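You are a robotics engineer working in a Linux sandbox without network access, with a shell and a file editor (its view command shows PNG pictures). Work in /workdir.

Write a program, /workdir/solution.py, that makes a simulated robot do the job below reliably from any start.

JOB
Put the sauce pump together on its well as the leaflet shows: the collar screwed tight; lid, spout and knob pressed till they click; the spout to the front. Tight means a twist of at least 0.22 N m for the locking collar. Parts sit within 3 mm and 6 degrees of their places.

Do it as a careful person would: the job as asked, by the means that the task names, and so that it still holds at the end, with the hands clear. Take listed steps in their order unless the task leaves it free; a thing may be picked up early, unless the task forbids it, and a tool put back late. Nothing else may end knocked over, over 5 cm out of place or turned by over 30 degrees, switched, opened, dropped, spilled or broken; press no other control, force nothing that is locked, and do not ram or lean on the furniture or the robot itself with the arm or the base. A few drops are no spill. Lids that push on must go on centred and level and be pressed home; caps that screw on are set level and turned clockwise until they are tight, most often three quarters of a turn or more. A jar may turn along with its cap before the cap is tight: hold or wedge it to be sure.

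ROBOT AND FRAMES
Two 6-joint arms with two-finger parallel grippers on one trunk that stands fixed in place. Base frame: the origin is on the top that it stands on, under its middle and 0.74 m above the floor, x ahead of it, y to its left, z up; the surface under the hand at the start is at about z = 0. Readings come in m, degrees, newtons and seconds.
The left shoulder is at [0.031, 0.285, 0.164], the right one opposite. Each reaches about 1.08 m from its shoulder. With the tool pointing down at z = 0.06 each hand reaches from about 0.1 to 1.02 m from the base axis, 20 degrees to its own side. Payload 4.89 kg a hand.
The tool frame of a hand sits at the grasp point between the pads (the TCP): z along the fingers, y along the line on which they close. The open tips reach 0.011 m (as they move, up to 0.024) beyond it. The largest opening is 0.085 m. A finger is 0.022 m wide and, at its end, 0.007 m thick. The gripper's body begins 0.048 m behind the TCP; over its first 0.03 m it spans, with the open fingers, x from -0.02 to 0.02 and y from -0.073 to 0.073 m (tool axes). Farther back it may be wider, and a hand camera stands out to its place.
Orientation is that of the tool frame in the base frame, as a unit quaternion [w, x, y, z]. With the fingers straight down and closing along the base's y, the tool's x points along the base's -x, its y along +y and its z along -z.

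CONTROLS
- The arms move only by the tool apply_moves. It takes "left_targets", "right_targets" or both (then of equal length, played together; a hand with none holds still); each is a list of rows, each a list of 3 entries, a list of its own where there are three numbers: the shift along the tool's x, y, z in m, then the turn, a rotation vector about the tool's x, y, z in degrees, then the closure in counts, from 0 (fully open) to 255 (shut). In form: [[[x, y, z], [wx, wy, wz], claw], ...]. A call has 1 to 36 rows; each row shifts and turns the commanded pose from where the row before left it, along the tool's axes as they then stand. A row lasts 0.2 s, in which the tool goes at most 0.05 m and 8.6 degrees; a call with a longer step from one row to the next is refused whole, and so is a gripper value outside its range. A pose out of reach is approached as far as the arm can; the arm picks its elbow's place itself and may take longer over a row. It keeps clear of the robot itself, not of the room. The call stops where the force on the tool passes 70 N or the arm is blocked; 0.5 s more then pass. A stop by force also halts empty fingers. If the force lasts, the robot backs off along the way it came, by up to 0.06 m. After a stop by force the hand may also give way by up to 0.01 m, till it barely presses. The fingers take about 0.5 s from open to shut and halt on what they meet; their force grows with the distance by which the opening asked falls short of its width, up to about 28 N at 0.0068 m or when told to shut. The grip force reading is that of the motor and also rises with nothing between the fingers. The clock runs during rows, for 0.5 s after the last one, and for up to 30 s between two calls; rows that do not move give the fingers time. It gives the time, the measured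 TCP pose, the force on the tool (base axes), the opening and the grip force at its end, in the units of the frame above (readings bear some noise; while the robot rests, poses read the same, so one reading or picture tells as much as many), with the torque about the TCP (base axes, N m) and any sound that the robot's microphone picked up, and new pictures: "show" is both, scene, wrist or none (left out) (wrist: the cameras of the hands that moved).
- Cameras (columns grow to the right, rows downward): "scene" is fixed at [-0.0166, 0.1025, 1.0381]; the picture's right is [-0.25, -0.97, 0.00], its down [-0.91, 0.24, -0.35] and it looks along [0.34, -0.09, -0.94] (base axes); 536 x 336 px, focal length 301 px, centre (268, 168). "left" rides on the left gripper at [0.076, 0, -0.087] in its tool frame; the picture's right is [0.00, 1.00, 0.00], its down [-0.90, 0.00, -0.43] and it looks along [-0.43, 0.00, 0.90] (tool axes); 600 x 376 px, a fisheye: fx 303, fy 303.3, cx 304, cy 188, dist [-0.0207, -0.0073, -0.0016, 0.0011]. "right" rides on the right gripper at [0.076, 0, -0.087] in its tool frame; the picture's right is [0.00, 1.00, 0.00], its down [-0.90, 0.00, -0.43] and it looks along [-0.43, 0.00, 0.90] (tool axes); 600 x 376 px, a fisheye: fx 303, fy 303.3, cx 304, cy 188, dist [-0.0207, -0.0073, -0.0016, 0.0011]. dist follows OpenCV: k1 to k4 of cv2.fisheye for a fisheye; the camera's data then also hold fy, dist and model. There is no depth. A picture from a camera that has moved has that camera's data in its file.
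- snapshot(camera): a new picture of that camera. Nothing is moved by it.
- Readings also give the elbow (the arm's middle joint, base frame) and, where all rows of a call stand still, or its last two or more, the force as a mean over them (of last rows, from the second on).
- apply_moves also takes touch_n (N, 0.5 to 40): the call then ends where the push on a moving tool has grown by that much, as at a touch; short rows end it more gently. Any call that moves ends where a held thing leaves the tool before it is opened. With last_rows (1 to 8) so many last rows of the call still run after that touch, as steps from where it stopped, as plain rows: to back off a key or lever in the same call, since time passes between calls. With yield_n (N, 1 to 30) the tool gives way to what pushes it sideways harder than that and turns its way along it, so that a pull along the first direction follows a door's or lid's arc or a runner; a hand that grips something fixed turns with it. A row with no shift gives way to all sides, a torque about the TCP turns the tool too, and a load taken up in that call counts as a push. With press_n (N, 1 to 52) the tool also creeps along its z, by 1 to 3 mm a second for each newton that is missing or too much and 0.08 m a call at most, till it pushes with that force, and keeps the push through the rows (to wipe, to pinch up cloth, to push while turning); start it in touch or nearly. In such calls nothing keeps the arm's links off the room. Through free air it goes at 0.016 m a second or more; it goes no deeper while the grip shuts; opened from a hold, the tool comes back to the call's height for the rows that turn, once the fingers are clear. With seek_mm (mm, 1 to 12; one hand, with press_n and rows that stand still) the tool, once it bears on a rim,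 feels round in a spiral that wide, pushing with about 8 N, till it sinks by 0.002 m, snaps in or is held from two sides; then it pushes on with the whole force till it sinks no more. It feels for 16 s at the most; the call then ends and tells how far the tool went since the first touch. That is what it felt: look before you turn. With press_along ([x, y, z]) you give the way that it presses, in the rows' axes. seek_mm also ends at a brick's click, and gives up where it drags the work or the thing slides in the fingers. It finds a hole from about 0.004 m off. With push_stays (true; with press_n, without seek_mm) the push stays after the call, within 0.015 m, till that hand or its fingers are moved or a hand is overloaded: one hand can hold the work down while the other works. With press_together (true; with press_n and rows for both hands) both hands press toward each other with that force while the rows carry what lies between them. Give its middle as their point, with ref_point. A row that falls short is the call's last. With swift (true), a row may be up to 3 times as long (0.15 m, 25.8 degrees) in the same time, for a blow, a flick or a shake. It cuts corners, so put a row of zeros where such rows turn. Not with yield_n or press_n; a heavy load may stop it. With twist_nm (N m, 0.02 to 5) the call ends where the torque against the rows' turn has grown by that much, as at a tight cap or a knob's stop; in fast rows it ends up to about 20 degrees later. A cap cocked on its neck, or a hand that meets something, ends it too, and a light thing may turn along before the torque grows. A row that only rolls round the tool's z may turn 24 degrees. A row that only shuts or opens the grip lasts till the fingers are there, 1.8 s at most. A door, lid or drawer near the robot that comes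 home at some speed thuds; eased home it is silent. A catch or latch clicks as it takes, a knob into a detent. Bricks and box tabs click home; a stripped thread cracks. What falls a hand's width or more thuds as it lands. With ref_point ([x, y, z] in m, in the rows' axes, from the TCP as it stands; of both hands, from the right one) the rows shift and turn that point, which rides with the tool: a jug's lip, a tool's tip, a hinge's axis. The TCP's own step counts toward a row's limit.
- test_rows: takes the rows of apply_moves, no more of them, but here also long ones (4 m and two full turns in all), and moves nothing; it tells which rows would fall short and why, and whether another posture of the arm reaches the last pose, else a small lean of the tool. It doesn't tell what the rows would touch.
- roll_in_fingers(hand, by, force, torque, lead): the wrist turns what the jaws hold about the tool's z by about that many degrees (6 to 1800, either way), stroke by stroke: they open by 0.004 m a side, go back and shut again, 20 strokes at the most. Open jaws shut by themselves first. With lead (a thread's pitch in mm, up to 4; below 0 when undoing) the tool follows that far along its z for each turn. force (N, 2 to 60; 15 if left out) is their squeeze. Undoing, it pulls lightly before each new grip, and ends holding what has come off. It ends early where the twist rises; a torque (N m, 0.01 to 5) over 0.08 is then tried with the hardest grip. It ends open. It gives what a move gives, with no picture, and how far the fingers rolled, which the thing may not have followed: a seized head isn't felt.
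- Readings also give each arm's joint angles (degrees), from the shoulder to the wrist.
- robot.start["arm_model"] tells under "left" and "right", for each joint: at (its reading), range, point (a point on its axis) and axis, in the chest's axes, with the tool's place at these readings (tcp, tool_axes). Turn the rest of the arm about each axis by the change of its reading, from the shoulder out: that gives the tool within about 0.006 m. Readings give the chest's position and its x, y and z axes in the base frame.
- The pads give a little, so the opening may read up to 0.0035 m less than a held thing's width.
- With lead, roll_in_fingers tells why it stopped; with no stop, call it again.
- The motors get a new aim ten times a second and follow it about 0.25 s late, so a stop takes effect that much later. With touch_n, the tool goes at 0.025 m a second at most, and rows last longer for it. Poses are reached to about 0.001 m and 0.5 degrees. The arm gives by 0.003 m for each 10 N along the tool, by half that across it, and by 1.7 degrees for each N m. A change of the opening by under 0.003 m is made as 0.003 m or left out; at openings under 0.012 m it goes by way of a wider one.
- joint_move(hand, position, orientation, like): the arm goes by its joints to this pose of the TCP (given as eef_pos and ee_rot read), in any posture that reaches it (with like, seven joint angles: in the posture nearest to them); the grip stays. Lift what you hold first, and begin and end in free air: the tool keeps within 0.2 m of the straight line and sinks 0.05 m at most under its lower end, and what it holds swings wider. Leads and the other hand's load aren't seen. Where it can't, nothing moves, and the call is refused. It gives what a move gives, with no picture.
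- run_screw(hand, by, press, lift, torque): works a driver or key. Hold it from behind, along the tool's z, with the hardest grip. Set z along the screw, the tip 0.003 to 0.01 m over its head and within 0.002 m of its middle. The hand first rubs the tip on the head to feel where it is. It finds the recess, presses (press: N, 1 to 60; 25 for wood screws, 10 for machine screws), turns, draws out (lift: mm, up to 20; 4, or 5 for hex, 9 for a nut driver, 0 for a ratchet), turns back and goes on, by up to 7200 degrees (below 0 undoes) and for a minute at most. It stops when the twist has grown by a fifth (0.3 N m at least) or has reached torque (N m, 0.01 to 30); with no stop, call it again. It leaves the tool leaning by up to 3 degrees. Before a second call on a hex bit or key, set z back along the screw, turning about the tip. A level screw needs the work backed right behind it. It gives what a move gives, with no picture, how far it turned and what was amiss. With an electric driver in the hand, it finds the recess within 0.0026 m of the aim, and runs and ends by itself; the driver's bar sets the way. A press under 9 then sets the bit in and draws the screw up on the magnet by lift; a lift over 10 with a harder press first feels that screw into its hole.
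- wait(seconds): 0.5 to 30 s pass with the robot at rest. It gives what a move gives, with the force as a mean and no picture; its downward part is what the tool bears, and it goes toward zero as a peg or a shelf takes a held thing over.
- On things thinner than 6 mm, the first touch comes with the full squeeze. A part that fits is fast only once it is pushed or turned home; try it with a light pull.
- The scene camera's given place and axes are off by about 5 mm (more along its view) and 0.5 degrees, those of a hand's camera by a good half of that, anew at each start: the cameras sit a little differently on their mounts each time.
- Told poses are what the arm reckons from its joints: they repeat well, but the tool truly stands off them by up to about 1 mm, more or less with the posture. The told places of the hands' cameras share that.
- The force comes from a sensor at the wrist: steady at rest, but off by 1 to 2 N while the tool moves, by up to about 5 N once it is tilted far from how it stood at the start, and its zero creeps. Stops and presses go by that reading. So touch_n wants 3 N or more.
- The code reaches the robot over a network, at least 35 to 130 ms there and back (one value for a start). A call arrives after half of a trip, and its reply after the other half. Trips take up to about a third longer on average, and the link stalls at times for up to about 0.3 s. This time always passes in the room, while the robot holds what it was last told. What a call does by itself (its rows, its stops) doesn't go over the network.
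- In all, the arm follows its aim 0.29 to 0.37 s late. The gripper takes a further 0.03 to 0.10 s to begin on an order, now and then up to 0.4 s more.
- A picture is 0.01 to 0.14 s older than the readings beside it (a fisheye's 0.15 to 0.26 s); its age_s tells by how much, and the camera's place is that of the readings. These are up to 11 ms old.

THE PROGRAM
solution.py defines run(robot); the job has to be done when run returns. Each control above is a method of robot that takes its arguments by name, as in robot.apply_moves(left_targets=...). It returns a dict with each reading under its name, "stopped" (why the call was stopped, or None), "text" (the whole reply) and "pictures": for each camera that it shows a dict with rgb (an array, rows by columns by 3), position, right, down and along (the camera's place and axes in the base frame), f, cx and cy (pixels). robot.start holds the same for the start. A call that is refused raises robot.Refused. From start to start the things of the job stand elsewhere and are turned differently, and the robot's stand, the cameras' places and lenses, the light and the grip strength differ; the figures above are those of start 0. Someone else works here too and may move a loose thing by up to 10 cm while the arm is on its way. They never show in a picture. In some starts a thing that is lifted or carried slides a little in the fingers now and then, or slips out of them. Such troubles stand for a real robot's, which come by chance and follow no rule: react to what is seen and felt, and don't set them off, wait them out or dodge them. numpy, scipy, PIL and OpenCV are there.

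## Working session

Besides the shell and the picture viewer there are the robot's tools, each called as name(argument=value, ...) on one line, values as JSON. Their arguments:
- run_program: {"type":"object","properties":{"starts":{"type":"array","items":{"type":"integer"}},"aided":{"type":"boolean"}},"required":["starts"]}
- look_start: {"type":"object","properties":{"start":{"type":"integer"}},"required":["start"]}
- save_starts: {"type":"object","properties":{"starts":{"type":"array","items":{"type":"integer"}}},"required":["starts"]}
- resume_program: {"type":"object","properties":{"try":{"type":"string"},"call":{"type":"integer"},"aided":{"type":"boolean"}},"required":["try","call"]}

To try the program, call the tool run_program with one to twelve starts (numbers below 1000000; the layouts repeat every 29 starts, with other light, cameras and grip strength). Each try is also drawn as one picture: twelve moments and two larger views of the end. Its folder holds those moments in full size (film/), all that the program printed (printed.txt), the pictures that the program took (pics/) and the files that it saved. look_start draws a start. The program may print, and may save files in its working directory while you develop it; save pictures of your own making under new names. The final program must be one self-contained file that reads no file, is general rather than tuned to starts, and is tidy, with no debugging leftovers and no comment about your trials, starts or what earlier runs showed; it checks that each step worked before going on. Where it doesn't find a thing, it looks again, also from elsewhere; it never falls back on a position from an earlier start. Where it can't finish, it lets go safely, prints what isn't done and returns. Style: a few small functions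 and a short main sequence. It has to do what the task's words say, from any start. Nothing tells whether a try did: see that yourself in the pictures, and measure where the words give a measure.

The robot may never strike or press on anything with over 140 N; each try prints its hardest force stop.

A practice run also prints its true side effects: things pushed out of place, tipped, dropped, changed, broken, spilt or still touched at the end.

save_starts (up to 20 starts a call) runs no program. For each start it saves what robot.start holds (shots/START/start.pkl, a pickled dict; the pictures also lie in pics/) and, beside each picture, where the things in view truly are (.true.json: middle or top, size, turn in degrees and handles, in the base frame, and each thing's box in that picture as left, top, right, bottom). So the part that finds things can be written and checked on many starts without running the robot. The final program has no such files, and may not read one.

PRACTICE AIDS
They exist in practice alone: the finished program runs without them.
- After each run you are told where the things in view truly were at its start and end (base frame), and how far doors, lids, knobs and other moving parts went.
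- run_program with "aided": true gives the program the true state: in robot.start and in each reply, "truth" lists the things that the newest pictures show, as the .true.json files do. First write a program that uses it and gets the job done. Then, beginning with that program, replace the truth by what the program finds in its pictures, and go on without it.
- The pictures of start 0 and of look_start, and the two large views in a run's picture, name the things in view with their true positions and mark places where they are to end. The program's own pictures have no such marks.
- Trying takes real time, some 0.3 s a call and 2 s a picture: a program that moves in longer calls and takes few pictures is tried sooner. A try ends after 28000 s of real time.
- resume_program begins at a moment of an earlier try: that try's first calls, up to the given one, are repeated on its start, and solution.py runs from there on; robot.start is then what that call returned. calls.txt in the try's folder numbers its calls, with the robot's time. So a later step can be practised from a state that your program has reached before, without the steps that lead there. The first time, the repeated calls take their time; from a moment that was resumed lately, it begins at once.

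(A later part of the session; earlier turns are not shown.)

```bash
cd /workdir; cat src/85_job.py; cat src/80_handle.py
```

```text
# ---------------------------------------------------------------- the job

TIGHT, PITCH, STROKE = 0.42, 0.003, 160


def stack_top(bench):
    return max(KINDS[name].top(bench.places[name]) for name in ["well", *bench.fitted])


def press(arm, limit):
    """Push down in small steps until a click has been heard and the push is firm again, or the push reaches limit."""
    free = arm.read("force")[2]
    for _ in range(10):
        arm.rise(-0.0015)
        if arm.read("force")[2] - free > (10 if arm.clicked else limit):
            break


def reach_over(bench, tools, height, then=()):
    """Bring one of the arms to height above one of the hand poses, which must have room. Returns the arm and that pose."""
    options = [(effort(arm, joints_for(arm.side, tool)), arm, tool) for arm in bench.arms
               for tool in tools[room_for(arm, [tools, shift(z=height) @ tools], 0.05, bench.fitted) > 0.008]]
    for _, arm, tool in sorted(options, key=lambda option: option[0])[:10]:
        if arm.travel(shift(z=height) @ tool, [tool, *then]):
            arm.glide(shift(z=height) @ tool)
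            return arm, tool
    raise Trouble("neither hand can get over the pump")


def press_with_tips(bench):
    """Press all that is on the well home, with the finger tips on its top."""
    opening = 0.006 if "plunger" in bench.fitted else 0.032
    arm, _ = reach_over(bench, on_well(bench, stack_top(bench)) @ YAWS @ DOWN @ shift(z=-tip_reach(opening)), 0.03)
    arm.open_to(opening)
    arm.rise(-0.04, 0.003, touch_n=4)
    arm.clicked = arm.popped = arm.other.popped = False
    press(arm, 35)
    arm.rise(0.06)
    arm.open_to(WIDEST)


def inspect(bench, name):
    """Look at a part on the pump. Returns its pose as seen, and how sharply it showed."""
    kind, place = KINDS[name], bench.places[name]
    views = look_at(bench, bench.arms, on_well(bench, kind.top(place))[:3, 3], 0.15 + kind.size / 2, (55, 55))
    screens = [(KINDS[other].shape, bench.places[other]) for other in ["well", *bench.fitted] if other != name]
    guesses = [shift(z=height) @ place for height in (0, 0.005, 0.011, -0.006)]
    guesses += [place @ turn(Z, yaw) for yaw in (8, -8, 16, -16, 24, -24) if name == "spout"]
    return best_fit(kind.shape, guesses, views, (0.002, 0.002, 0.003, 0.03, 0.03, 0.06), pose(position=kind.centre(place)), screens)


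def check_seat(bench, name, height):
    """Make sure by looking that a part sits upright on the well's axis at that height."""
    place, sharpness = inspect(bench, name)
    seat = on_well(bench, height)
    off = place[:3, 3] - seat[:3, 3]
    if sharpness < 0.2:
        bench.lose(name, seat[:3, 3])
        raise Trouble(f"the {name} is not on the pump")
    if length(off[:2]) > 0.006 or not -0.006 < off[2] < 0.003 or tilt_of(place) > 7:
        bench.note(name, place)
        raise Trouble(f"the {name} does not sit in its place")
    bench.note(name, seat @ turn(Z, yaw_of(inverse(seat) @ place)))


def check_ball(bench):
    """Make sure that the ball glints at the bottom of the barrel, where there was a black hole."""
    patch = mapped(on_well(bench, 0.053), grid((-0.0024, -0.0024), (0.0025, 0.0025), 0.0004).reshape(-1, 3))
    for view in look_at(bench, bench.arms, on_well(bench, 0.1)[:3, 3], 0.2, (0,)):
        sees_bottom = unit(view.camera[:3, 3] - patch[0])[2] > 0.995
        if sees_bottom and sample(view.picture["rgb"], view.project(patch)).mean(-1).std() < 10:
            bench.lose("ball", patch[0])
            raise Trouble("the ball is not in the barrel")


def spout_swing(bench):
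    """By how many degrees the spout points counterclockwise of the front, which is the side of the well that faces the robot."""
    return yaw_of(inverse(bench.places["well"] @ turn(Z, 180)) @ bench.places["spout"]) if "spout" in bench.fitted else 0


def true_up(bench):
    """The plunger has play: pinch the pump's top from two sides to stand it on the axis, and turn the spout to the front."""
    width = KINDS["knob" if "knob" in bench.fitted else "plunger"].width
    tools = on_well(bench, stack_top(bench) - 0.013) @ YAWS @ DOWN @ shift(z=-tip_reach(width))
    arm, tool = reach_over(bench, tools, 0.04, then=tools[::3])
    swing = spout_swing(bench)
    arm.open_to(width + 0.018)
    arm.roll_to(-swing / 2)
    arm.glide(pose(arm.tool[:3, :3], tool[:3, 3] + 0.04 * Z))
    arm.glide(pose(arm.tool[:3, :3], tool[:3, 3]), 0.005, touch_n=6)
    for first in (True, False):
        arm.open_to(0)
        if abs(arm.opening - width) > 0.005:
            raise Trouble("the top of the pump is not between the fingers")
        if first and abs(swing) > 2:
            arm.roll_to(arm.roll + swing)
            bench.note("spout", bench.places["spout"] @ turn(Z, -swing))
        arm.open_to(width + 0.018)
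        if first:
            arm.roll_to(arm.roll - np.copysign(90, swing))
            arm.glide(pose(arm.tool[:3, :3], tool[:3, 3]))
    arm.rise(0.05)
    arm.open_to(WIDEST)


def stem_offset(bench, views):
    """The spout's weight tips the plunger a little: how far its stem stands off the well's axis."""
    place, stem = bench.places["spout"], 0.043 * Z[None]
    screens = [(KINDS[arm.part].shape, arm.tool @ arm.held) for arm in bench.arms if arm.part]
    guesses = [shift(x, y) @ place for x, y in ((0, 0), (0.003, 0), (-0.003, 0), (0, 0.003), (0, -0.003))]
    seen = best_fit(KINDS["spout"].shape[:2], guesses, views, (0.001, 0.001, 0.001, 0.025, 0.025, 0.001),
                    on_well(bench, 0.135), screens)[0]
    return (mapped(seen, stem) - mapped(place, stem))[0, :2]


def insert(bench, arm, targets):
    """Bring the held part down into its place."""
    height = stack_top(bench) + 0.014 - STEPS[arm.part].brought
    for doubt in (False, True):
        tool, views = hover(bench, arm, targets, height, doubt)
        off = stem_offset(bench, views) if arm.part == "knob" else np.zeros(2)
        if off.any():
            arm.glide(shift(*off, height) @ tool)
        arm.clicked = False
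        if lower(arm, tool):
            if off.any():
                arm.glide(shift(*-off) @ arm.tool)
            return check_grip(arm)
        arm.rise(tool[2, 3] + height - arm.tool[2, 3])
    raise Trouble(f"the {arm.part} does not go in")


def fit_part(bench, name):
    """Take a part, put it in its place on the well, and see that it sits. The spring shows that by bearing the plunger."""
    step = STEPS[name]
    if name in ("collar", "ring", "spout") and name not in bench.fitted:
        true_up(bench)
    targets = on_well(bench, step.brought) @ (YAWS[::6] if name == "lid" else YAWS)
    arm = take(bench, name, targets)
    if arm is None:
        move_aside(bench, name)
        raise Trouble(f"the {name} had to be gripped anew")
    insert(bench, arm, targets)
    if step.clicks:
        press(arm, 24)
        check_grip(arm)
    let_go(bench, arm)
    seat = step.brought if name == "collar" else step.seat
    bench.note(name, shift(z=seat - bench.places[name][2, 3]) @ bench.places[name])
    bench.fitted.append(name)
    if step.clicks and not arm.clicked:
        press_with_tips(bench)
    if name == "ball":
        check_ball(bench)
    elif name != "spring":
        check_seat(bench, name, seat)


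def turn_collar(arm, height):
    """Grip the collar from that height, follow its thread for one stroke or until it is tight, and let go. Returns the last twist."""
    width = KINDS["collar"].width
    arm.rise(height - arm.tool[2, 3])
    arm.open_to(width + 0.003)
    slack = arm.read("torque")[2]
    arm.open_to(0)
    if abs(arm.opening - width) > 0.005:
        raise Trouble("the collar is not between the fingers")
    if arm.roll_to(STROKE / 2, PITCH, twist_nm=0.3)["stopped"]:
        for _ in range(8):
            arm.roll_to(arm.roll + 2)
            if arm.read("torque")[2] - slack > TIGHT:
                break
    twist = arm.read("torque")[2] - slack
    arm.open_to(width + 0.012)
    arm.roll_to(-STROKE / 2, PITCH)
    return twist


def screw_collar(bench):
    """Screw the collar down. The fingers only just reach it past the plunger's rod, so each stroke ends with the palm at the rod."""
    tools = on_well(bench, stack_top(bench) - 0.048) @ YAWS @ DOWN
    arm, tool = reach_over(bench, tools, 0.07, then=tools[::3])
    arm.open_to(KINDS["collar"].width + 0.012)
    arm.roll_to(-STROKE / 2)
    arm.glide(pose(arm.tool[:3, :3], tool[:3, 3] + 0.01 * Z), 0.005, touch_n=6)
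    arm.rise(-0.015, 0.001, touch_n=3)
    if abs(arm.tool[2, 3] - tool[2, 3]) > 0.0045:
        raise Trouble("the hand does not come down on the plunger")
    height = arm.tool[2, 3] + PITCH * STROKE / 360
    tight = any(turn_collar(arm, height) > TIGHT for _ in range(14))
    arm.rise(0.075)
    arm.open_to(WIDEST)
    if not tight:
        raise Trouble("the collar does not get tight")
    bench.note("collar", on_well(bench, STEPS["collar"].seat))
    check_seat(bench, "collar", STEPS["collar"].seat)


def aim_spout(bench):
    """Leave the pump upright with its spout to the front, both arms keeping out of the spout's way."""
    for _ in range(3):
        bench.obstacles["spout"] = [solid.obstacle(bench.places["spout"] @ turn(Z, -swing))
                                    for swing in np.linspace(0, spout_swing(bench), 6) for solid in KINDS["spout"].shape]
        for arm in bench.arms:
            arm.make_room()
        true_up(bench)
        check_seat(bench, "spout", STEPS["spout"].seat)
        if abs(spout_swing(bench)) < 3:
            return
    raise Trouble("the spout does not point to the front")


def empty_well(bench):
    for name in STEPS:
        if name in bench.places and inside_well(KINDS[name].centre(bench.places[name]), bench.places):
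            persist(bench, move_aside, name)


def run(robot):
    bench = Bench(robot)
    try:
        survey(bench, robot)
        empty_well(bench)
        for name in STEPS:
            persist(bench, fit_part, name)
            if name == "collar":
                persist(bench, screw_collar, tries=2)
            if any(arm.popped for arm in bench.arms):
                persist(bench, press_with_tips, tries=2)
        persist(bench, aim_spout, tries=2)
        print("The pump is put together.")
    except (Trouble, robot.Refused) as trouble:
        with contextlib.suppress(Trouble, robot.Refused):
            free_hands(bench)
        print(f"Not done: {trouble}. Still to fit: {', '.join(name for name in STEPS if name not in bench.fitted) or 'nothing'}.")


# ---------------------------------------------------------------- taking things up and putting them down

def holds(arm):
    """Whether the fingers' opening shows that the part they took is still between them."""
    return arm.part is not None and abs(arm.opening - KINDS[arm.part].width) < 0.005


def check_grip(arm):
    if not holds(arm):
        raise Trouble(f"the {arm.part} is not in the {arm.side} hand")


def take(bench, name, targets):
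    """Grip and lift a part so that it can be brought to one of the targets. Returns the arm, or None if neither can."""
    views = [] if name in bench.fitted else locate(bench, name)
    kind, place = KINDS[name], bench.places[name]
    height = 0.11 if name in bench.fitted or inside_well(kind.centre(place), bench.places) else 0.055
    plan = plan_grip(bench, name, targets, height)
    if plan is None:
        return None
    arm, tool, spare = plan
    if not arm.travel(shift(z=height) @ tool, [tool]):
        raise Trouble(f"there is no way to the {name}")
    if views and not still_there(bench, name, bench.view(arm), views):
        bench.lose(name, place[:3, 3])
        raise Trouble(f"the {name} has moved")
    arm.open_to(kind.width + spare)
    arm.glide(shift(z=height) @ tool)
    arm.glide(tool, 0.005, touch_n=6)
    if arm.tool[2, 3] - tool[2, 3] > 0.004:
        raise Trouble(f"the hand met something on its way to the {name}")
    arm.open_to(0)
    arm.part, arm.held = name, inverse(tool) @ place
    bench.forget(name)
    check_grip(arm)
    arm.rise(height, 0.01)
    check_grip(arm)
    return arm


def still_there(bench, name, view, earlier):
    """Whether a new view shows a part where the earlier ones did."""
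    kind, place = KINDS[name], bench.places[name]
    screens = [(WELL_WALLS, bench.places["well"])]
    if len(Edges(kind.shape, place, view, screens).points) < 15:
        return True
    now, before = (fit(kind.shape, place, views, (0.001, 0.001, 0.001, 0.01, 0.01, 0.01), None, screens, rounds=1)[1]
                   for views in ([view], earlier))
    return now > 0.5 * before


def measure_held(bench, arm, doubt):
    """See with both cameras how the part sits in the fingers. Unless in doubt, only a plain sign counts as its having swung."""
    kind, place = KINDS[arm.part], arm.tool @ arm.held
    views = [bench.view(arm)] + look_at(bench, [arm.other], place[:3, 3] - 0.005 * Z, 0.15 + kind.size / 2, (62,))
    pads = arm.tool @ shift(z=tip_reach(kind.width) - 0.008)
    screens = [(KINDS[name].shape, bench.places[name]) for name in bench.fitted]
    slid = [shift(z=-by) @ place for by in (0, 0.004, 0.008)]
    swung = slid[:2] + [pads @ turn(Y, by) @ inverse(pads) @ place for by in (10, -10, 22, -22)]
    seen, sharpness = best_fit(kind.shape, slid, views, (0.001, 0.0007, 0.0012, 0.006, 0.008, 0.006), pads, screens)
    if arm.part != "ball":
        other, sharper = best_fit(kind.shape, swung, views, (0.003, 0.001, 0.003, 0.015, 0.07, 0.03), pads, screens)
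        seen = other if sharper > sharpness * (1.07 if doubt else 1.28) else seen
    check_grip(arm)
    arm.held = inverse(arm.tool) @ seen
    return views


def bring(arm, targets, height):
    """Carry the held part to so high above the best of the targets. Returns the hand's pose at that target."""
    for tool in put_options(arm, arm.part, arm.held, targets)[:6]:
        if arm.travel(shift(z=height) @ tool, [tool, tool @ shift(z=-0.08)]):
            check_grip(arm)
            return tool
    raise Trouble(f"there is no way to bring the {arm.part} to its place")


def hover(bench, arm, targets, height, doubt=False):
    """Hold the part exactly so high above one of the targets. Returns the hand's pose at that target, and the last views."""
    tool = bring(arm, targets, height)
    for _ in range(3):
        before, views = tool, measure_held(bench, arm, doubt)
        tool = bring(arm, targets, height)
        if length(tool[:3, 3] - before[:3, 3]) < 0.008 and length(rotation_between(before, tool)) < 8:
            break
    arm.glide(shift(z=height) @ tool)
    return tool, views


def lower(arm, tool):
    """Bring the hand straight down to tool, feeling for the way in if the part lands on a rim. True if it got there."""
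    for feel in (False, True, False):
        arm.rise(tool[2, 3] - arm.tool[2, 3] - 0.001, 0.004, touch_n=6)
        if arm.tool[2, 3] - tool[2, 3] < 0.0025:
            return True
        if feel:
            arm.rows(arm.still(4), press_n=8, seek_mm=4, press_along=(-arm.tool[2, :3]).tolist())
    return False


def let_go(bench, arm):
    """Open the fingers, note where the part was left, and back the hand off."""
    name, place = arm.part, arm.tool @ arm.held
    arm.open_to(KINDS[name].width + 0.012)
    arm.part = None
    bench.note(name, place)
    arm.glide(arm.tool @ shift(z=-0.08))
    arm.open_to(WIDEST)


def set_down(bench, arm):
    """Stand the held part on a free place of the table or, failing that, lay it there."""
    for rest in KINDS[arm.part].rests:
        targets = free_places(bench, arm.part) @ rest
        if len(put_options(arm, arm.part, arm.held, targets)):
            lower(arm, hover(bench, arm, targets, 0.04)[0])
            return let_go(bench, arm)
    raise Trouble(f"there is no place to put the {arm.part} down")


def drag_inward(bench, name):
    """Roll or drag a part from the well's wall toward its middle with the shut finger tips, swinging the hand in the well's mouth."""
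    kind, place = KINDS[name], bench.places[name]
    top = np.r_[kind.centre(place)[:2], kind.top(place)]
    mouth = on_well(bench, top[2] + 0.085)[:3, 3]
    inward = unit((mouth - top) * (1, 1, 0))
    ways = [shift(*tip) @ turn(np.cross(Z, inward), np.degrees(np.arctan((mouth - tip) @ inward / 0.085)))
            @ YAWS @ DOWN @ shift(z=-tip_reach(0)) for tip in top + np.outer((-0.002, 0.013, 0.028), inward)]
    options = [(room, arm, index) for arm in bench.arms for index, room in enumerate(room_for(arm, ways, 0, (name,))) if room > 0]
    for _, arm, index in sorted(options, key=lambda option: -option[0])[:6]:
        first, last = ways[0][index], ways[-1][index]
        if arm.travel(shift(z=0.11) @ first, [first, last]):
            arm.open_to(0)
            arm.glide(shift(z=0.008) @ first, 0.005, touch_n=6)
            arm.rise(-0.012, 0.001, touch_n=3)
            arm.follow(line(arm.tool, last, 0.001), press_n=4)
            arm.rise(0.01, 0.002)
            arm.rise(0.11)
            return arm.open_to(WIDEST)


def move_aside(bench, name):
    """Move a part to a free place of the table, if can be upright."""
    for rest in KINDS[name].rests[:2]:
        arm = take(bench, name, free_places(bench, name) @ rest)
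        if arm:
            return set_down(bench, arm)
    if inside_well(KINDS[name].centre(bench.places[name]), bench.places):
        drag_inward(bench, name)
    raise Trouble(f"neither hand can take the {name}")


def free_hands(bench):
    """After trouble: put down what a hand still holds, if need be right where it is, and get the open hands up from the things."""
    for arm in bench.arms:
        if holds(arm):
            arm.rise(max(0.25 - arm.tool[2, 3], 0.04), touch_n=15)
            with contextlib.suppress(Trouble):
                set_down(bench, arm)
        if holds(arm):
            arm.rise(-arm.tool[2, 3], touch_n=5)
        if arm.part:
            bench.lose(arm.part, arm.tool[:3, 3])
            arm.part = None
            arm.open_to(arm.opening + 0.01)
        if arm.claw:
            arm.rise(max(0.15 - arm.tool[2, 3], 0.05))
            arm.open_to(WIDEST)


def persist(bench, step, *arguments, tries=5):
    """Do a step, and after trouble do it again."""
    for attempt in range(tries):
        try:
            free_hands(bench)
            return step(bench, *arguments)
        except Trouble:
            if attempt == tries - 1:
                raise
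```

```bash
cd /workdir; cat src/10_math.py src/20_arm.py src/30_rig.py
```

```text
import collections
import contextlib
import functools
import itertools

import cv2
import numpy as np
from scipy.ndimage import distance_transform_edt
from scipy.spatial.transform import Rotation

X, Y, Z = np.eye(3)
SIDES = ("left", "right")


class Trouble(Exception):
    """A step did not go as planned."""


# ---------------------------------------------------------------- poses (4 x 4 matrices)

def pose(rotation=np.eye(3), position=(0, 0, 0)):
    result = np.eye(4)
    result[:3, :3], result[:3, 3] = rotation, position
    return result


def shift(x=0.0, y=0.0, z=0.0):
    return pose(position=(x, y, z))


def turn(axis, degrees):
    return pose(Rotation.from_rotvec(np.multiply(axis, degrees), degrees=True).as_matrix())


def nudge(step):
    """The pose of a shift (m) and a rotation vector (radians)."""
    return pose(cv2.Rodrigues(np.asarray(step[3:], float))[0], step[:3])


def inverse(frame):
    return pose(frame[:3, :3].T, -frame[:3, :3].T @ frame[:3, 3])


def mapped(frame, points):
    return points @ np.swapaxes(frame[..., :3, :3], -1, -2) + frame[..., None, :3, 3]


def length(vectors):
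    return np.sqrt(dot(vectors, vectors))


def dot(a, b):
    return np.einsum("...i,...i->...", a, b)


def unit(vectors):
    return vectors / np.maximum(length(vectors), 1e-12)[..., None]


def rotation_between(a, b):
    """The rotation vector (degrees, in a's axes) that turns pose a to pose b."""
    return Rotation.from_matrix(a[:3, :3].T @ b[:3, :3]).as_rotvec(degrees=True)


def tilt_of(frame):
    return np.degrees(np.arccos(np.clip(frame[2, 2], -1, 1)))


def yaw_of(frame):
    return np.degrees(np.arctan2(frame[1, 0], frame[0, 0]))


def line(a, b, step=0.04, angle=7.0):
    """Poses on the straight way from a (left out) to b."""
    offset, rotation = b[:3, 3] - a[:3, 3], rotation_between(a, b)
    count = int(max(1, np.ceil(length(offset) / step), np.ceil(length(rotation) / angle)))
    return [shift(*offset * part) @ a @ turn(rotation, part) for part in np.arange(1, count + 1) / count]


DOWN = turn(Y, 180)
YAWS = np.array([turn(Z, yaw) for yaw in range(0, 360, 15)])


# ---------------------------------------------------------------- the arms and what they must keep clear of

MIRROR = {"right": np.ones(4), "left": np.array([1.0, -1, 1, 1])}
SHOULDER = np.array([0.06, -0.42, 0.164])
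UPPER_ARM, FOREARM, WRIST_SIDE, WRIST_LINK, HAND = 0.425, 0.392, 0.134, 0.1, 0.242
JOINT_RANGE = np.array([[-165, -90, 10, -60, 14, -168], [165, 105, 160, 268, 166, 168]])
WIDEST, ROOMY = 0.085, 0.025


def joints_for(side, tools):
    """Joint angles (degrees) for tool poses, NaN where they are out of reach. The left arm mirrors the right."""
    tools = np.asarray(tools) * np.outer(MIRROR[side], MIRROR[side])
    tool_x, tool_z = tools[..., :3, 0], tools[..., :3, 2]
    wrist = tools[..., :3, 3] - HAND * tool_z - SHOULDER
    with np.errstate(invalid="ignore", divide="ignore"):
        swing = np.arctan2(wrist[..., 1], wrist[..., 0]) - np.arcsin(WRIST_SIDE / length(wrist[..., :2]))
        ahead = np.stack([np.cos(swing), np.sin(swing), 0 * swing], -1)
        aside = np.cross(Z, ahead)
        link = unit(np.cross(tool_z, aside))
        forward, upward = dot(wrist - WRIST_LINK * link, ahead), (wrist - WRIST_LINK * link)[..., 2]
        elbow = np.arccos((forward ** 2 + upward ** 2 - UPPER_ARM ** 2 - FOREARM ** 2) / (2 * UPPER_ARM * FOREARM))
        lift = np.arctan2(forward, upward) - np.arctan2(FOREARM * np.sin(elbow), UPPER_ARM + FOREARM * np.cos(elbow))
        pitch = lift + elbow + np.arctan2(link[..., 2], dot(link, ahead))
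        roll = np.arctan2(dot(np.cross(-link, tool_x), tool_z), dot(-link, tool_x))
        angles = np.degrees(np.stack([swing, lift, elbow, pitch, np.arccos(dot(tool_z, aside)), roll], -1))
        within = ((angles >= JOINT_RANGE[0]) & (angles <= JOINT_RANGE[1])).all(-1, keepdims=True)
    return np.where(within, angles, np.nan)


def posture(side, joints):
    """Tool poses and the centres of the spheres that wrap the arm's links, for rows of joint angles."""
    swing, lift, elbow, pitch, bend, roll = np.radians(np.atleast_2d(joints)).T[..., None]
    ahead = np.cos(swing) * X + np.sin(swing) * Y
    aside = np.cross(Z, ahead)
    upper, fore, link = (np.sin(a) * ahead + np.cos(a) * Z for a in (lift, lift + elbow, lift + elbow - pitch + np.pi / 2))
    tool_z = np.cos(bend) * aside + np.sin(bend) * np.cross(aside, link)
    tool_x = -np.cos(roll) * link - np.sin(roll) * np.cross(tool_z, link)
    base = SHOULDER + 0 * ahead
    knee = base + UPPER_ARM * upper
    first = knee + FOREARM * fore
    second = first + WRIST_SIDE * aside
    third = second + WRIST_LINK * link
    ends = [(base - 0.12 * Z, base + 0.02 * Z), (base, base + 0.16 * aside), (base + 0.138 * aside, knee + 0.138 * aside),
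            (knee + 0.16 * aside, knee), (knee, first), (first - 0.015 * aside, second),
            (second - 0.02 * link, third), (third - 0.02 * tool_z, third + 0.11 * tool_z)]
    centres = np.concatenate([np.linspace(a, b, count, axis=1) for (a, b), count in zip(ends, LINK_SPHERES)], 1)
    tools = np.tile(np.eye(4), (len(base), 1, 1))
    tools[:, :3] = np.stack([tool_x, np.cross(tool_z, tool_x), tool_z, third + HAND * tool_z], -1)
    return tools * np.outer(MIRROR[side], MIRROR[side]), centres * MIRROR[side][:3]


LINK_SPHERES = (4, 6, 11, 5, 10, 5, 4, 5)
LINK_RADII = np.repeat((0.072, 0.066, 0.086, 0.07, 0.056, 0.05, 0.05, 0.046), LINK_SPHERES)
INNER_SPHERES, OUTER_SPHERES = sum(LINK_SPHERES[:3]), sum(LINK_SPHERES[:6])


def tip_reach(opening):
    """How far the finger tips stand out beyond the TCP."""
    return np.sqrt(0.0575 ** 2 - (opening / 2 - 0.0057) ** 2) - 0.033


def hand_spheres(opening):
    """Spheres (x, y, z, radius in the tool frame) that wrap the fingers, their links, the palm and, last, what is bolted on."""
    half, tip = opening / 2, tip_reach(opening)
    crank = np.radians(33) - np.arcsin((half - 0.0057) / 0.0575)
    knuckle = (0.0306 + 0.032 * np.cos(crank), 0.032 * np.sin(crank) - 0.083)
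    chains = [((half + 0.0035, tip - 0.0035), (half + 0.0035, tip - 0.0035), 1, 0.0035, (-0.008, 0, 0.008)),
              ((half + 0.0068, tip - 0.012), (half + 0.0068, tip - 0.034), 4, 0.0068, (-0.0055, 0.0055)),
              ((half + 0.009, tip - 0.043), (0.018, -0.06), 3, 0.008, (-0.01, 0.01)),
              ((half + 0.026, tip - 0.0485), knuckle, 8, 0.006, (-0.0095, 0.0095)),
              ((0.007, -0.066), (0.028, -0.082), 2, 0.018, (0,))]
    gripper = [(x, side * y, z, radius) for first, last, count, radius, offsets in chains
               for y, z in np.linspace(first, last, count) for x in offsets for side in (1, -1)]
    return np.array(gripper + [(0, 0, -0.1, 0.03), (0.083, 0, -0.1, 0.025), (0.052, 0, -0.116, 0.016), (-0.043, 0, -0.099, 0.02)])


def block(frame, half_x, half_y, half_z, corner=0.0):
    """An obstacle: a box round the frame's origin, its upright edges rounded by corner."""
    return inverse(frame), np.array([half_x - corner, half_y - corner]), half_z, corner


def distance_to(obstacle, points):
    to_local, half, half_z, corner = obstacle
    local = np.abs(points @ to_local[:3, :3].T + to_local[:3, 3])
    flat = local[..., :2] - half
    both = np.stack([length(np.maximum(flat, 0)) + np.minimum(flat.max(-1), 0) - corner, local[..., 2] - half_z], -1)
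    return length(np.maximum(both, 0)) + np.minimum(both.max(-1), 0)


def gap_to(obstacles, centres, radii):
    """For each row of spheres, the least gap to the obstacles, or ROOMY if that is less."""
    gaps, middle = np.full(len(centres), ROOMY), centres.mean(0)
    reach = length(centres - middle).max(0) + radii + ROOMY
    for obstacle in obstacles:
        near = distance_to(obstacle, middle) < reach
        if near.any():
            gaps = np.minimum(gaps, (distance_to(obstacle, centres[:, near]) - radii[near]).min(-1))
    return gaps


def gap_between(centres, radii, other_centres, other_radii):
    square = dot(centres, centres)[..., None] + dot(other_centres, other_centres)[..., None, :]
    square = square - 2 * centres @ np.swapaxes(other_centres, -1, -2)
    return (np.sqrt(np.maximum(square, 0)) - radii[:, None] - other_radii).min((-1, -2))


MAST = [block(shift(z=0.05), 0.055, 0.055, 0.06, 0.055), block(shift(-0.035, 0, 0.12), 0.1, 0.028, 0.025),
        block(shift(-0.078, 0, 0.46) @ turn(Y, -13), 0.035, 0.035, 0.37, 0.035), block(shift(-0.12, 0, 0.89), 0.09, 0.1, 0.1)]
PARKS = np.array([[swing, lift, elbow, lift + elbow, 90, 0] for swing in range(-90, 61, 15)
                  for lift, elbow in ((-15, 100), (-25, 70), (-45, 115), (15, 65))])


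class Arm:
    """One arm: its readings, what it holds, and moves that keep clear of the room and of the other arm."""

    def __init__(self, robot, side, reading, obstacles):
        self.robot, self.side, self.reading, self.obstacles = robot, side, reading, obstacles
        self.other, self.claw, self.clicked, self.popped = None, 0, False, False
        self.part, self.held = None, None
        self.mount, self.offset = np.eye(4), np.eye(4)

    def read(self, name):
        return np.array(self.reading[f"{self.side}_{name}"], float)

    @property
    def tool(self):
        return self.offset @ pose(Rotation.from_quat(np.roll(self.read("ee_rot"), -1)).as_matrix(), self.read("eef_pos"))

    @property
    def joints(self):
        return np.delete(self.read("joint angles"), 2)

    @property
    def roll(self):
        """The angle of the last joint about the tool's z."""
        return self.joints[5] * MIRROR[self.side][1]

    @property
    def opening(self):
        return float(np.clip(self.read("opening"), 0, WIDEST))

    def spheres(self, joints, hand=None, load=True):
        """Centres and radii of all spheres of the arm; hand replaces those of the gripper and its load."""
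        if hand is None:
            hand = hand_spheres(self.opening)
            if load and self.part:
                hand = np.vstack([hand, KINDS[self.part].wrapped(self.held)])
        tools, links = posture(self.side, joints)
        return np.concatenate([links, mapped(tools, hand[:, :3])], 1), np.r_[LINK_RADII, hand[:, 3]]

    def clearance(self, joints, hand=None, ignore=(), slim=0.0):
        """For each row of joint angles, the least gap to the room and the arm itself; -1 if out of reach.
        The shoulder and upper arm count as thinner by slim."""
        joints = np.atleast_2d(joints)
        gaps, valid = np.full(len(joints), -1.0), ~np.isnan(joints[:, 0])
        if valid.any():
            centres, radii = self.spheres(joints[valid], hand)
            radii[:INNER_SPHERES] -= slim
            other_base = block(shift(*SHOULDER * MIRROR[self.other.side][:3] - 0.04 * Z), 0.08, 0.08, 0.13, 0.08)
            known = [part for name, parts in self.obstacles.items() if name not in ignore for part in parts]
            inner, forearm = slice(INNER_SPHERES), slice(INNER_SPHERES, OUTER_SPHERES - 5)
            outer, gripper, moving = slice(OUTER_SPHERES, None), slice(len(LINK_RADII), None), slice(LINK_SPHERES[0], None)
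            gaps[valid] = np.min([gap_between(centres[:, outer], radii[outer], centres[:, inner], radii[inner]),
                                  gap_between(centres[:, gripper], radii[gripper], centres[:, forearm], radii[forearm]),
                                  gap_to([*MAST, other_base, *known], centres[:, moving], radii[moving])], 0)
        return gaps

    def gap_to_other(self, joints, other_joints):
        return gap_between(*self.spheres(joints), *self.other.spheres(other_joints)) - 0.012

    def detours(self, start, goal, tries):
        """Ways (rows of joint angles) from start to goal: the straight one, higher ones, then some by chance."""
        def raised(joints, height):
            tool = posture(self.side, joints)[0][0]
            return joints_for(self.side, shift(z=max(height - tool[2, 3], 0.03)) @ tool)

        rng, options = np.random.default_rng(0), [[]]
        for height in (0.2, 0.28, 0.36, 0.46):
            options += [[raised(start, height)], [raised(goal, height)], [raised(start, height), raised(goal, height)]]
        for _ in range(tries):
            middle = np.clip((start + goal) / 2 + rng.normal(size=6) * (30, 20, 25, 20, 10, 40), *JOINT_RANGE)
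            options += [[middle], [raised(start, 0.3), middle, raised(goal, 0.3)]]
        for corners in ([start, *vias, goal] for vias in options if not np.isnan(vias).any()):
            yield np.vstack([np.linspace(a, b, 2 + int(np.abs((b - a) / (1.5, 1.5, 2, 3, 3, 6)).max()))
                             for a, b in zip(corners, corners[1:])])

    def grade(self, path, other_joints):
        """0 if a way is blocked, else up to 4 for keeping high and having room to spare. The inner links need the least room."""
        gaps = np.minimum(self.clearance(path, slim=0.0045), self.gap_to_other(path, other_joints))
        hand = self.spheres(path)[0][:, len(LINK_RADII):]
        lows, away = hand[..., 2].min(1), hand.mean(1)[:, None] - hand.mean(1)[[0, -1]]
        needed = (gaps[[0, -1]] - 0.002 + 0.1 * length(away)).min(1)
        high = (lows > np.minimum((lows[[0, -1]] - 0.02 + 1.5 * length(away[..., :2])).min(1), 0.125)).all()
        return (gaps >= np.minimum(needed, 0.006)).all() * (1 + 2 * high + (gaps >= np.minimum(needed, 0.018)).all())

    def route(self, start, goal, other_joints, tries=0):
        """Joint angles along the best way from start to goal, or None. Each way is first judged by a few of its rows."""
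        best, best_grade = None, 0
        for count, path in enumerate(self.detours(start, goal, tries)):
            if best_grade == 4 or (best_grade and count > 12):
                break
            if self.grade(path[np.r_[:len(path):8, -1]], other_joints) > best_grade:
                best_grade, best = max((best_grade, best), (self.grade(path, other_joints), path), key=lambda way: way[0])
        return best

    def call(self, control, **arguments):
        reply = getattr(self.robot, control)(**arguments)
        self.reading.update(reply)
        sounds = reply["text"].partition("heard")[2]
        self.clicked |= "snap" in sounds or "click" in sounds
        self.popped |= "pop" in sounds
        return reply

    def rows(self, rows, **options):
        return self.call("apply_moves", **{f"{self.side}_targets": rows}, **options)

    def still(self, count):
        return [[[0, 0, 0], [0, 0, 0], self.claw]] * count

    def open_to(self, opening):
        self.claw = int(np.clip(255 * (1 - opening / WIDEST), 0, 255))
        self.rows(self.still(3))

    def follow(self, poses, rest=0, **options):
        """Move through the poses; returns the reply of the last call."""
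        poses = [self.tool] + list(poses)
        rows = [[(inverse(a) @ b)[:3, 3].tolist(), rotation_between(a, b).tolist(), self.claw] for a, b in zip(poses, poses[1:])]
        rows += self.still(rest)
        for first in range(0, len(rows), 36):
            reply = self.rows(rows[first:first + 36], **options)
            if reply["stopped"]:
                break
        return reply

    def glide(self, goal, step=0.015, **options):
        """Move straight to goal."""
        return self.follow(line(self.tool, goal, step), rest=2, **options)

    def rise(self, height, step=0.015, **options):
        """Move straight up, or down if height is below 0."""
        return self.glide(shift(z=height) @ self.tool, step, **options)

    def roll_to(self, angle, lead=0.0, **options):
        """Turn the hand about its own axis, going along it by lead for each full turn."""
        by = angle - self.roll
        count = 1 + int(abs(by) / (8 if lead else 15))
        return self.rows([[[0, 0, lead * by / count / 360], [0, 0, by / count], self.claw]] * count + self.still(2), **options)

    def run_path(self, path, goal=None):
        tools = list(posture(self.side, path)[0])
        poses = [self.tool]
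        for tool, after in zip(tools[1:-1], tools[2:]):
            if len(line(poses[-1], after)) > 1:
                poses += line(poses[-1], tool)
        poses += line(poses[-1], tools[-1] if goal is None else goal)
        reply = self.follow(poses[1:], rest=2)
        if reply["stopped"] or length(self.tool[:3, 3] - poses[-1][:3, 3]) > 0.01:
            raise Trouble(f"the {self.side} arm did not get through: {reply['stopped']}")

    def parks(self):
        """Free postures in which the empty arm may wait, the nearest first."""
        parks = PARKS + (0, 0, 0, 0, 0, self.joints[5])
        parks = parks[(np.minimum(self.clearance(parks), self.gap_to_other(parks, self.other.joints)) > 0.008) & (self.part is None)]
        return list(parks[np.argsort(np.abs(parks - self.joints) @ (3, 1, 1, 0, 0, 0))])

    def make_room(self):
        """Go and wait elsewhere if the arm stands where something is going to be."""
        if self.clearance(self.joints)[0] < 0.004:
            for park in self.parks():
                path = self.route(self.joints, park, self.other.joints)
                if path is not None:
                    return self.run_path(path)

    def way_to(self, goal, then=()):
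        """The paths of the other arm (None if it may stay) and of this one to goal, with room for the poses in then."""
        wanted = joints_for(self.side, [goal, *then])
        if np.isnan(wanted[0, 0]):
            return None
        wanted, here = wanted[~np.isnan(wanted[:, 0])], self.other.joints
        stands = (there for there in [here, *self.other.parks()] if self.gap_to_other(wanted, there).min() > 0.008)
        for attempt, there in enumerate(itertools.islice(stands, 7)):
            aside = None if there is here else self.other.route(here, there, self.joints, tries=10)
            path = self.route(self.joints, wanted[0], there, tries=10 + 10 * attempt) if there is here or aside is not None else None
            if path is not None:
                return aside, path
        return None

    def travel(self, goal, then=()):
        """Go to goal, the other arm making room first if need be. False if there is no free way."""
        way = self.way_to(goal, then)
        if way is None:
            return False
        if way[0] is not None:
            self.other.run_path(way[0])
        self.run_path(way[1], goal)
        return True
```

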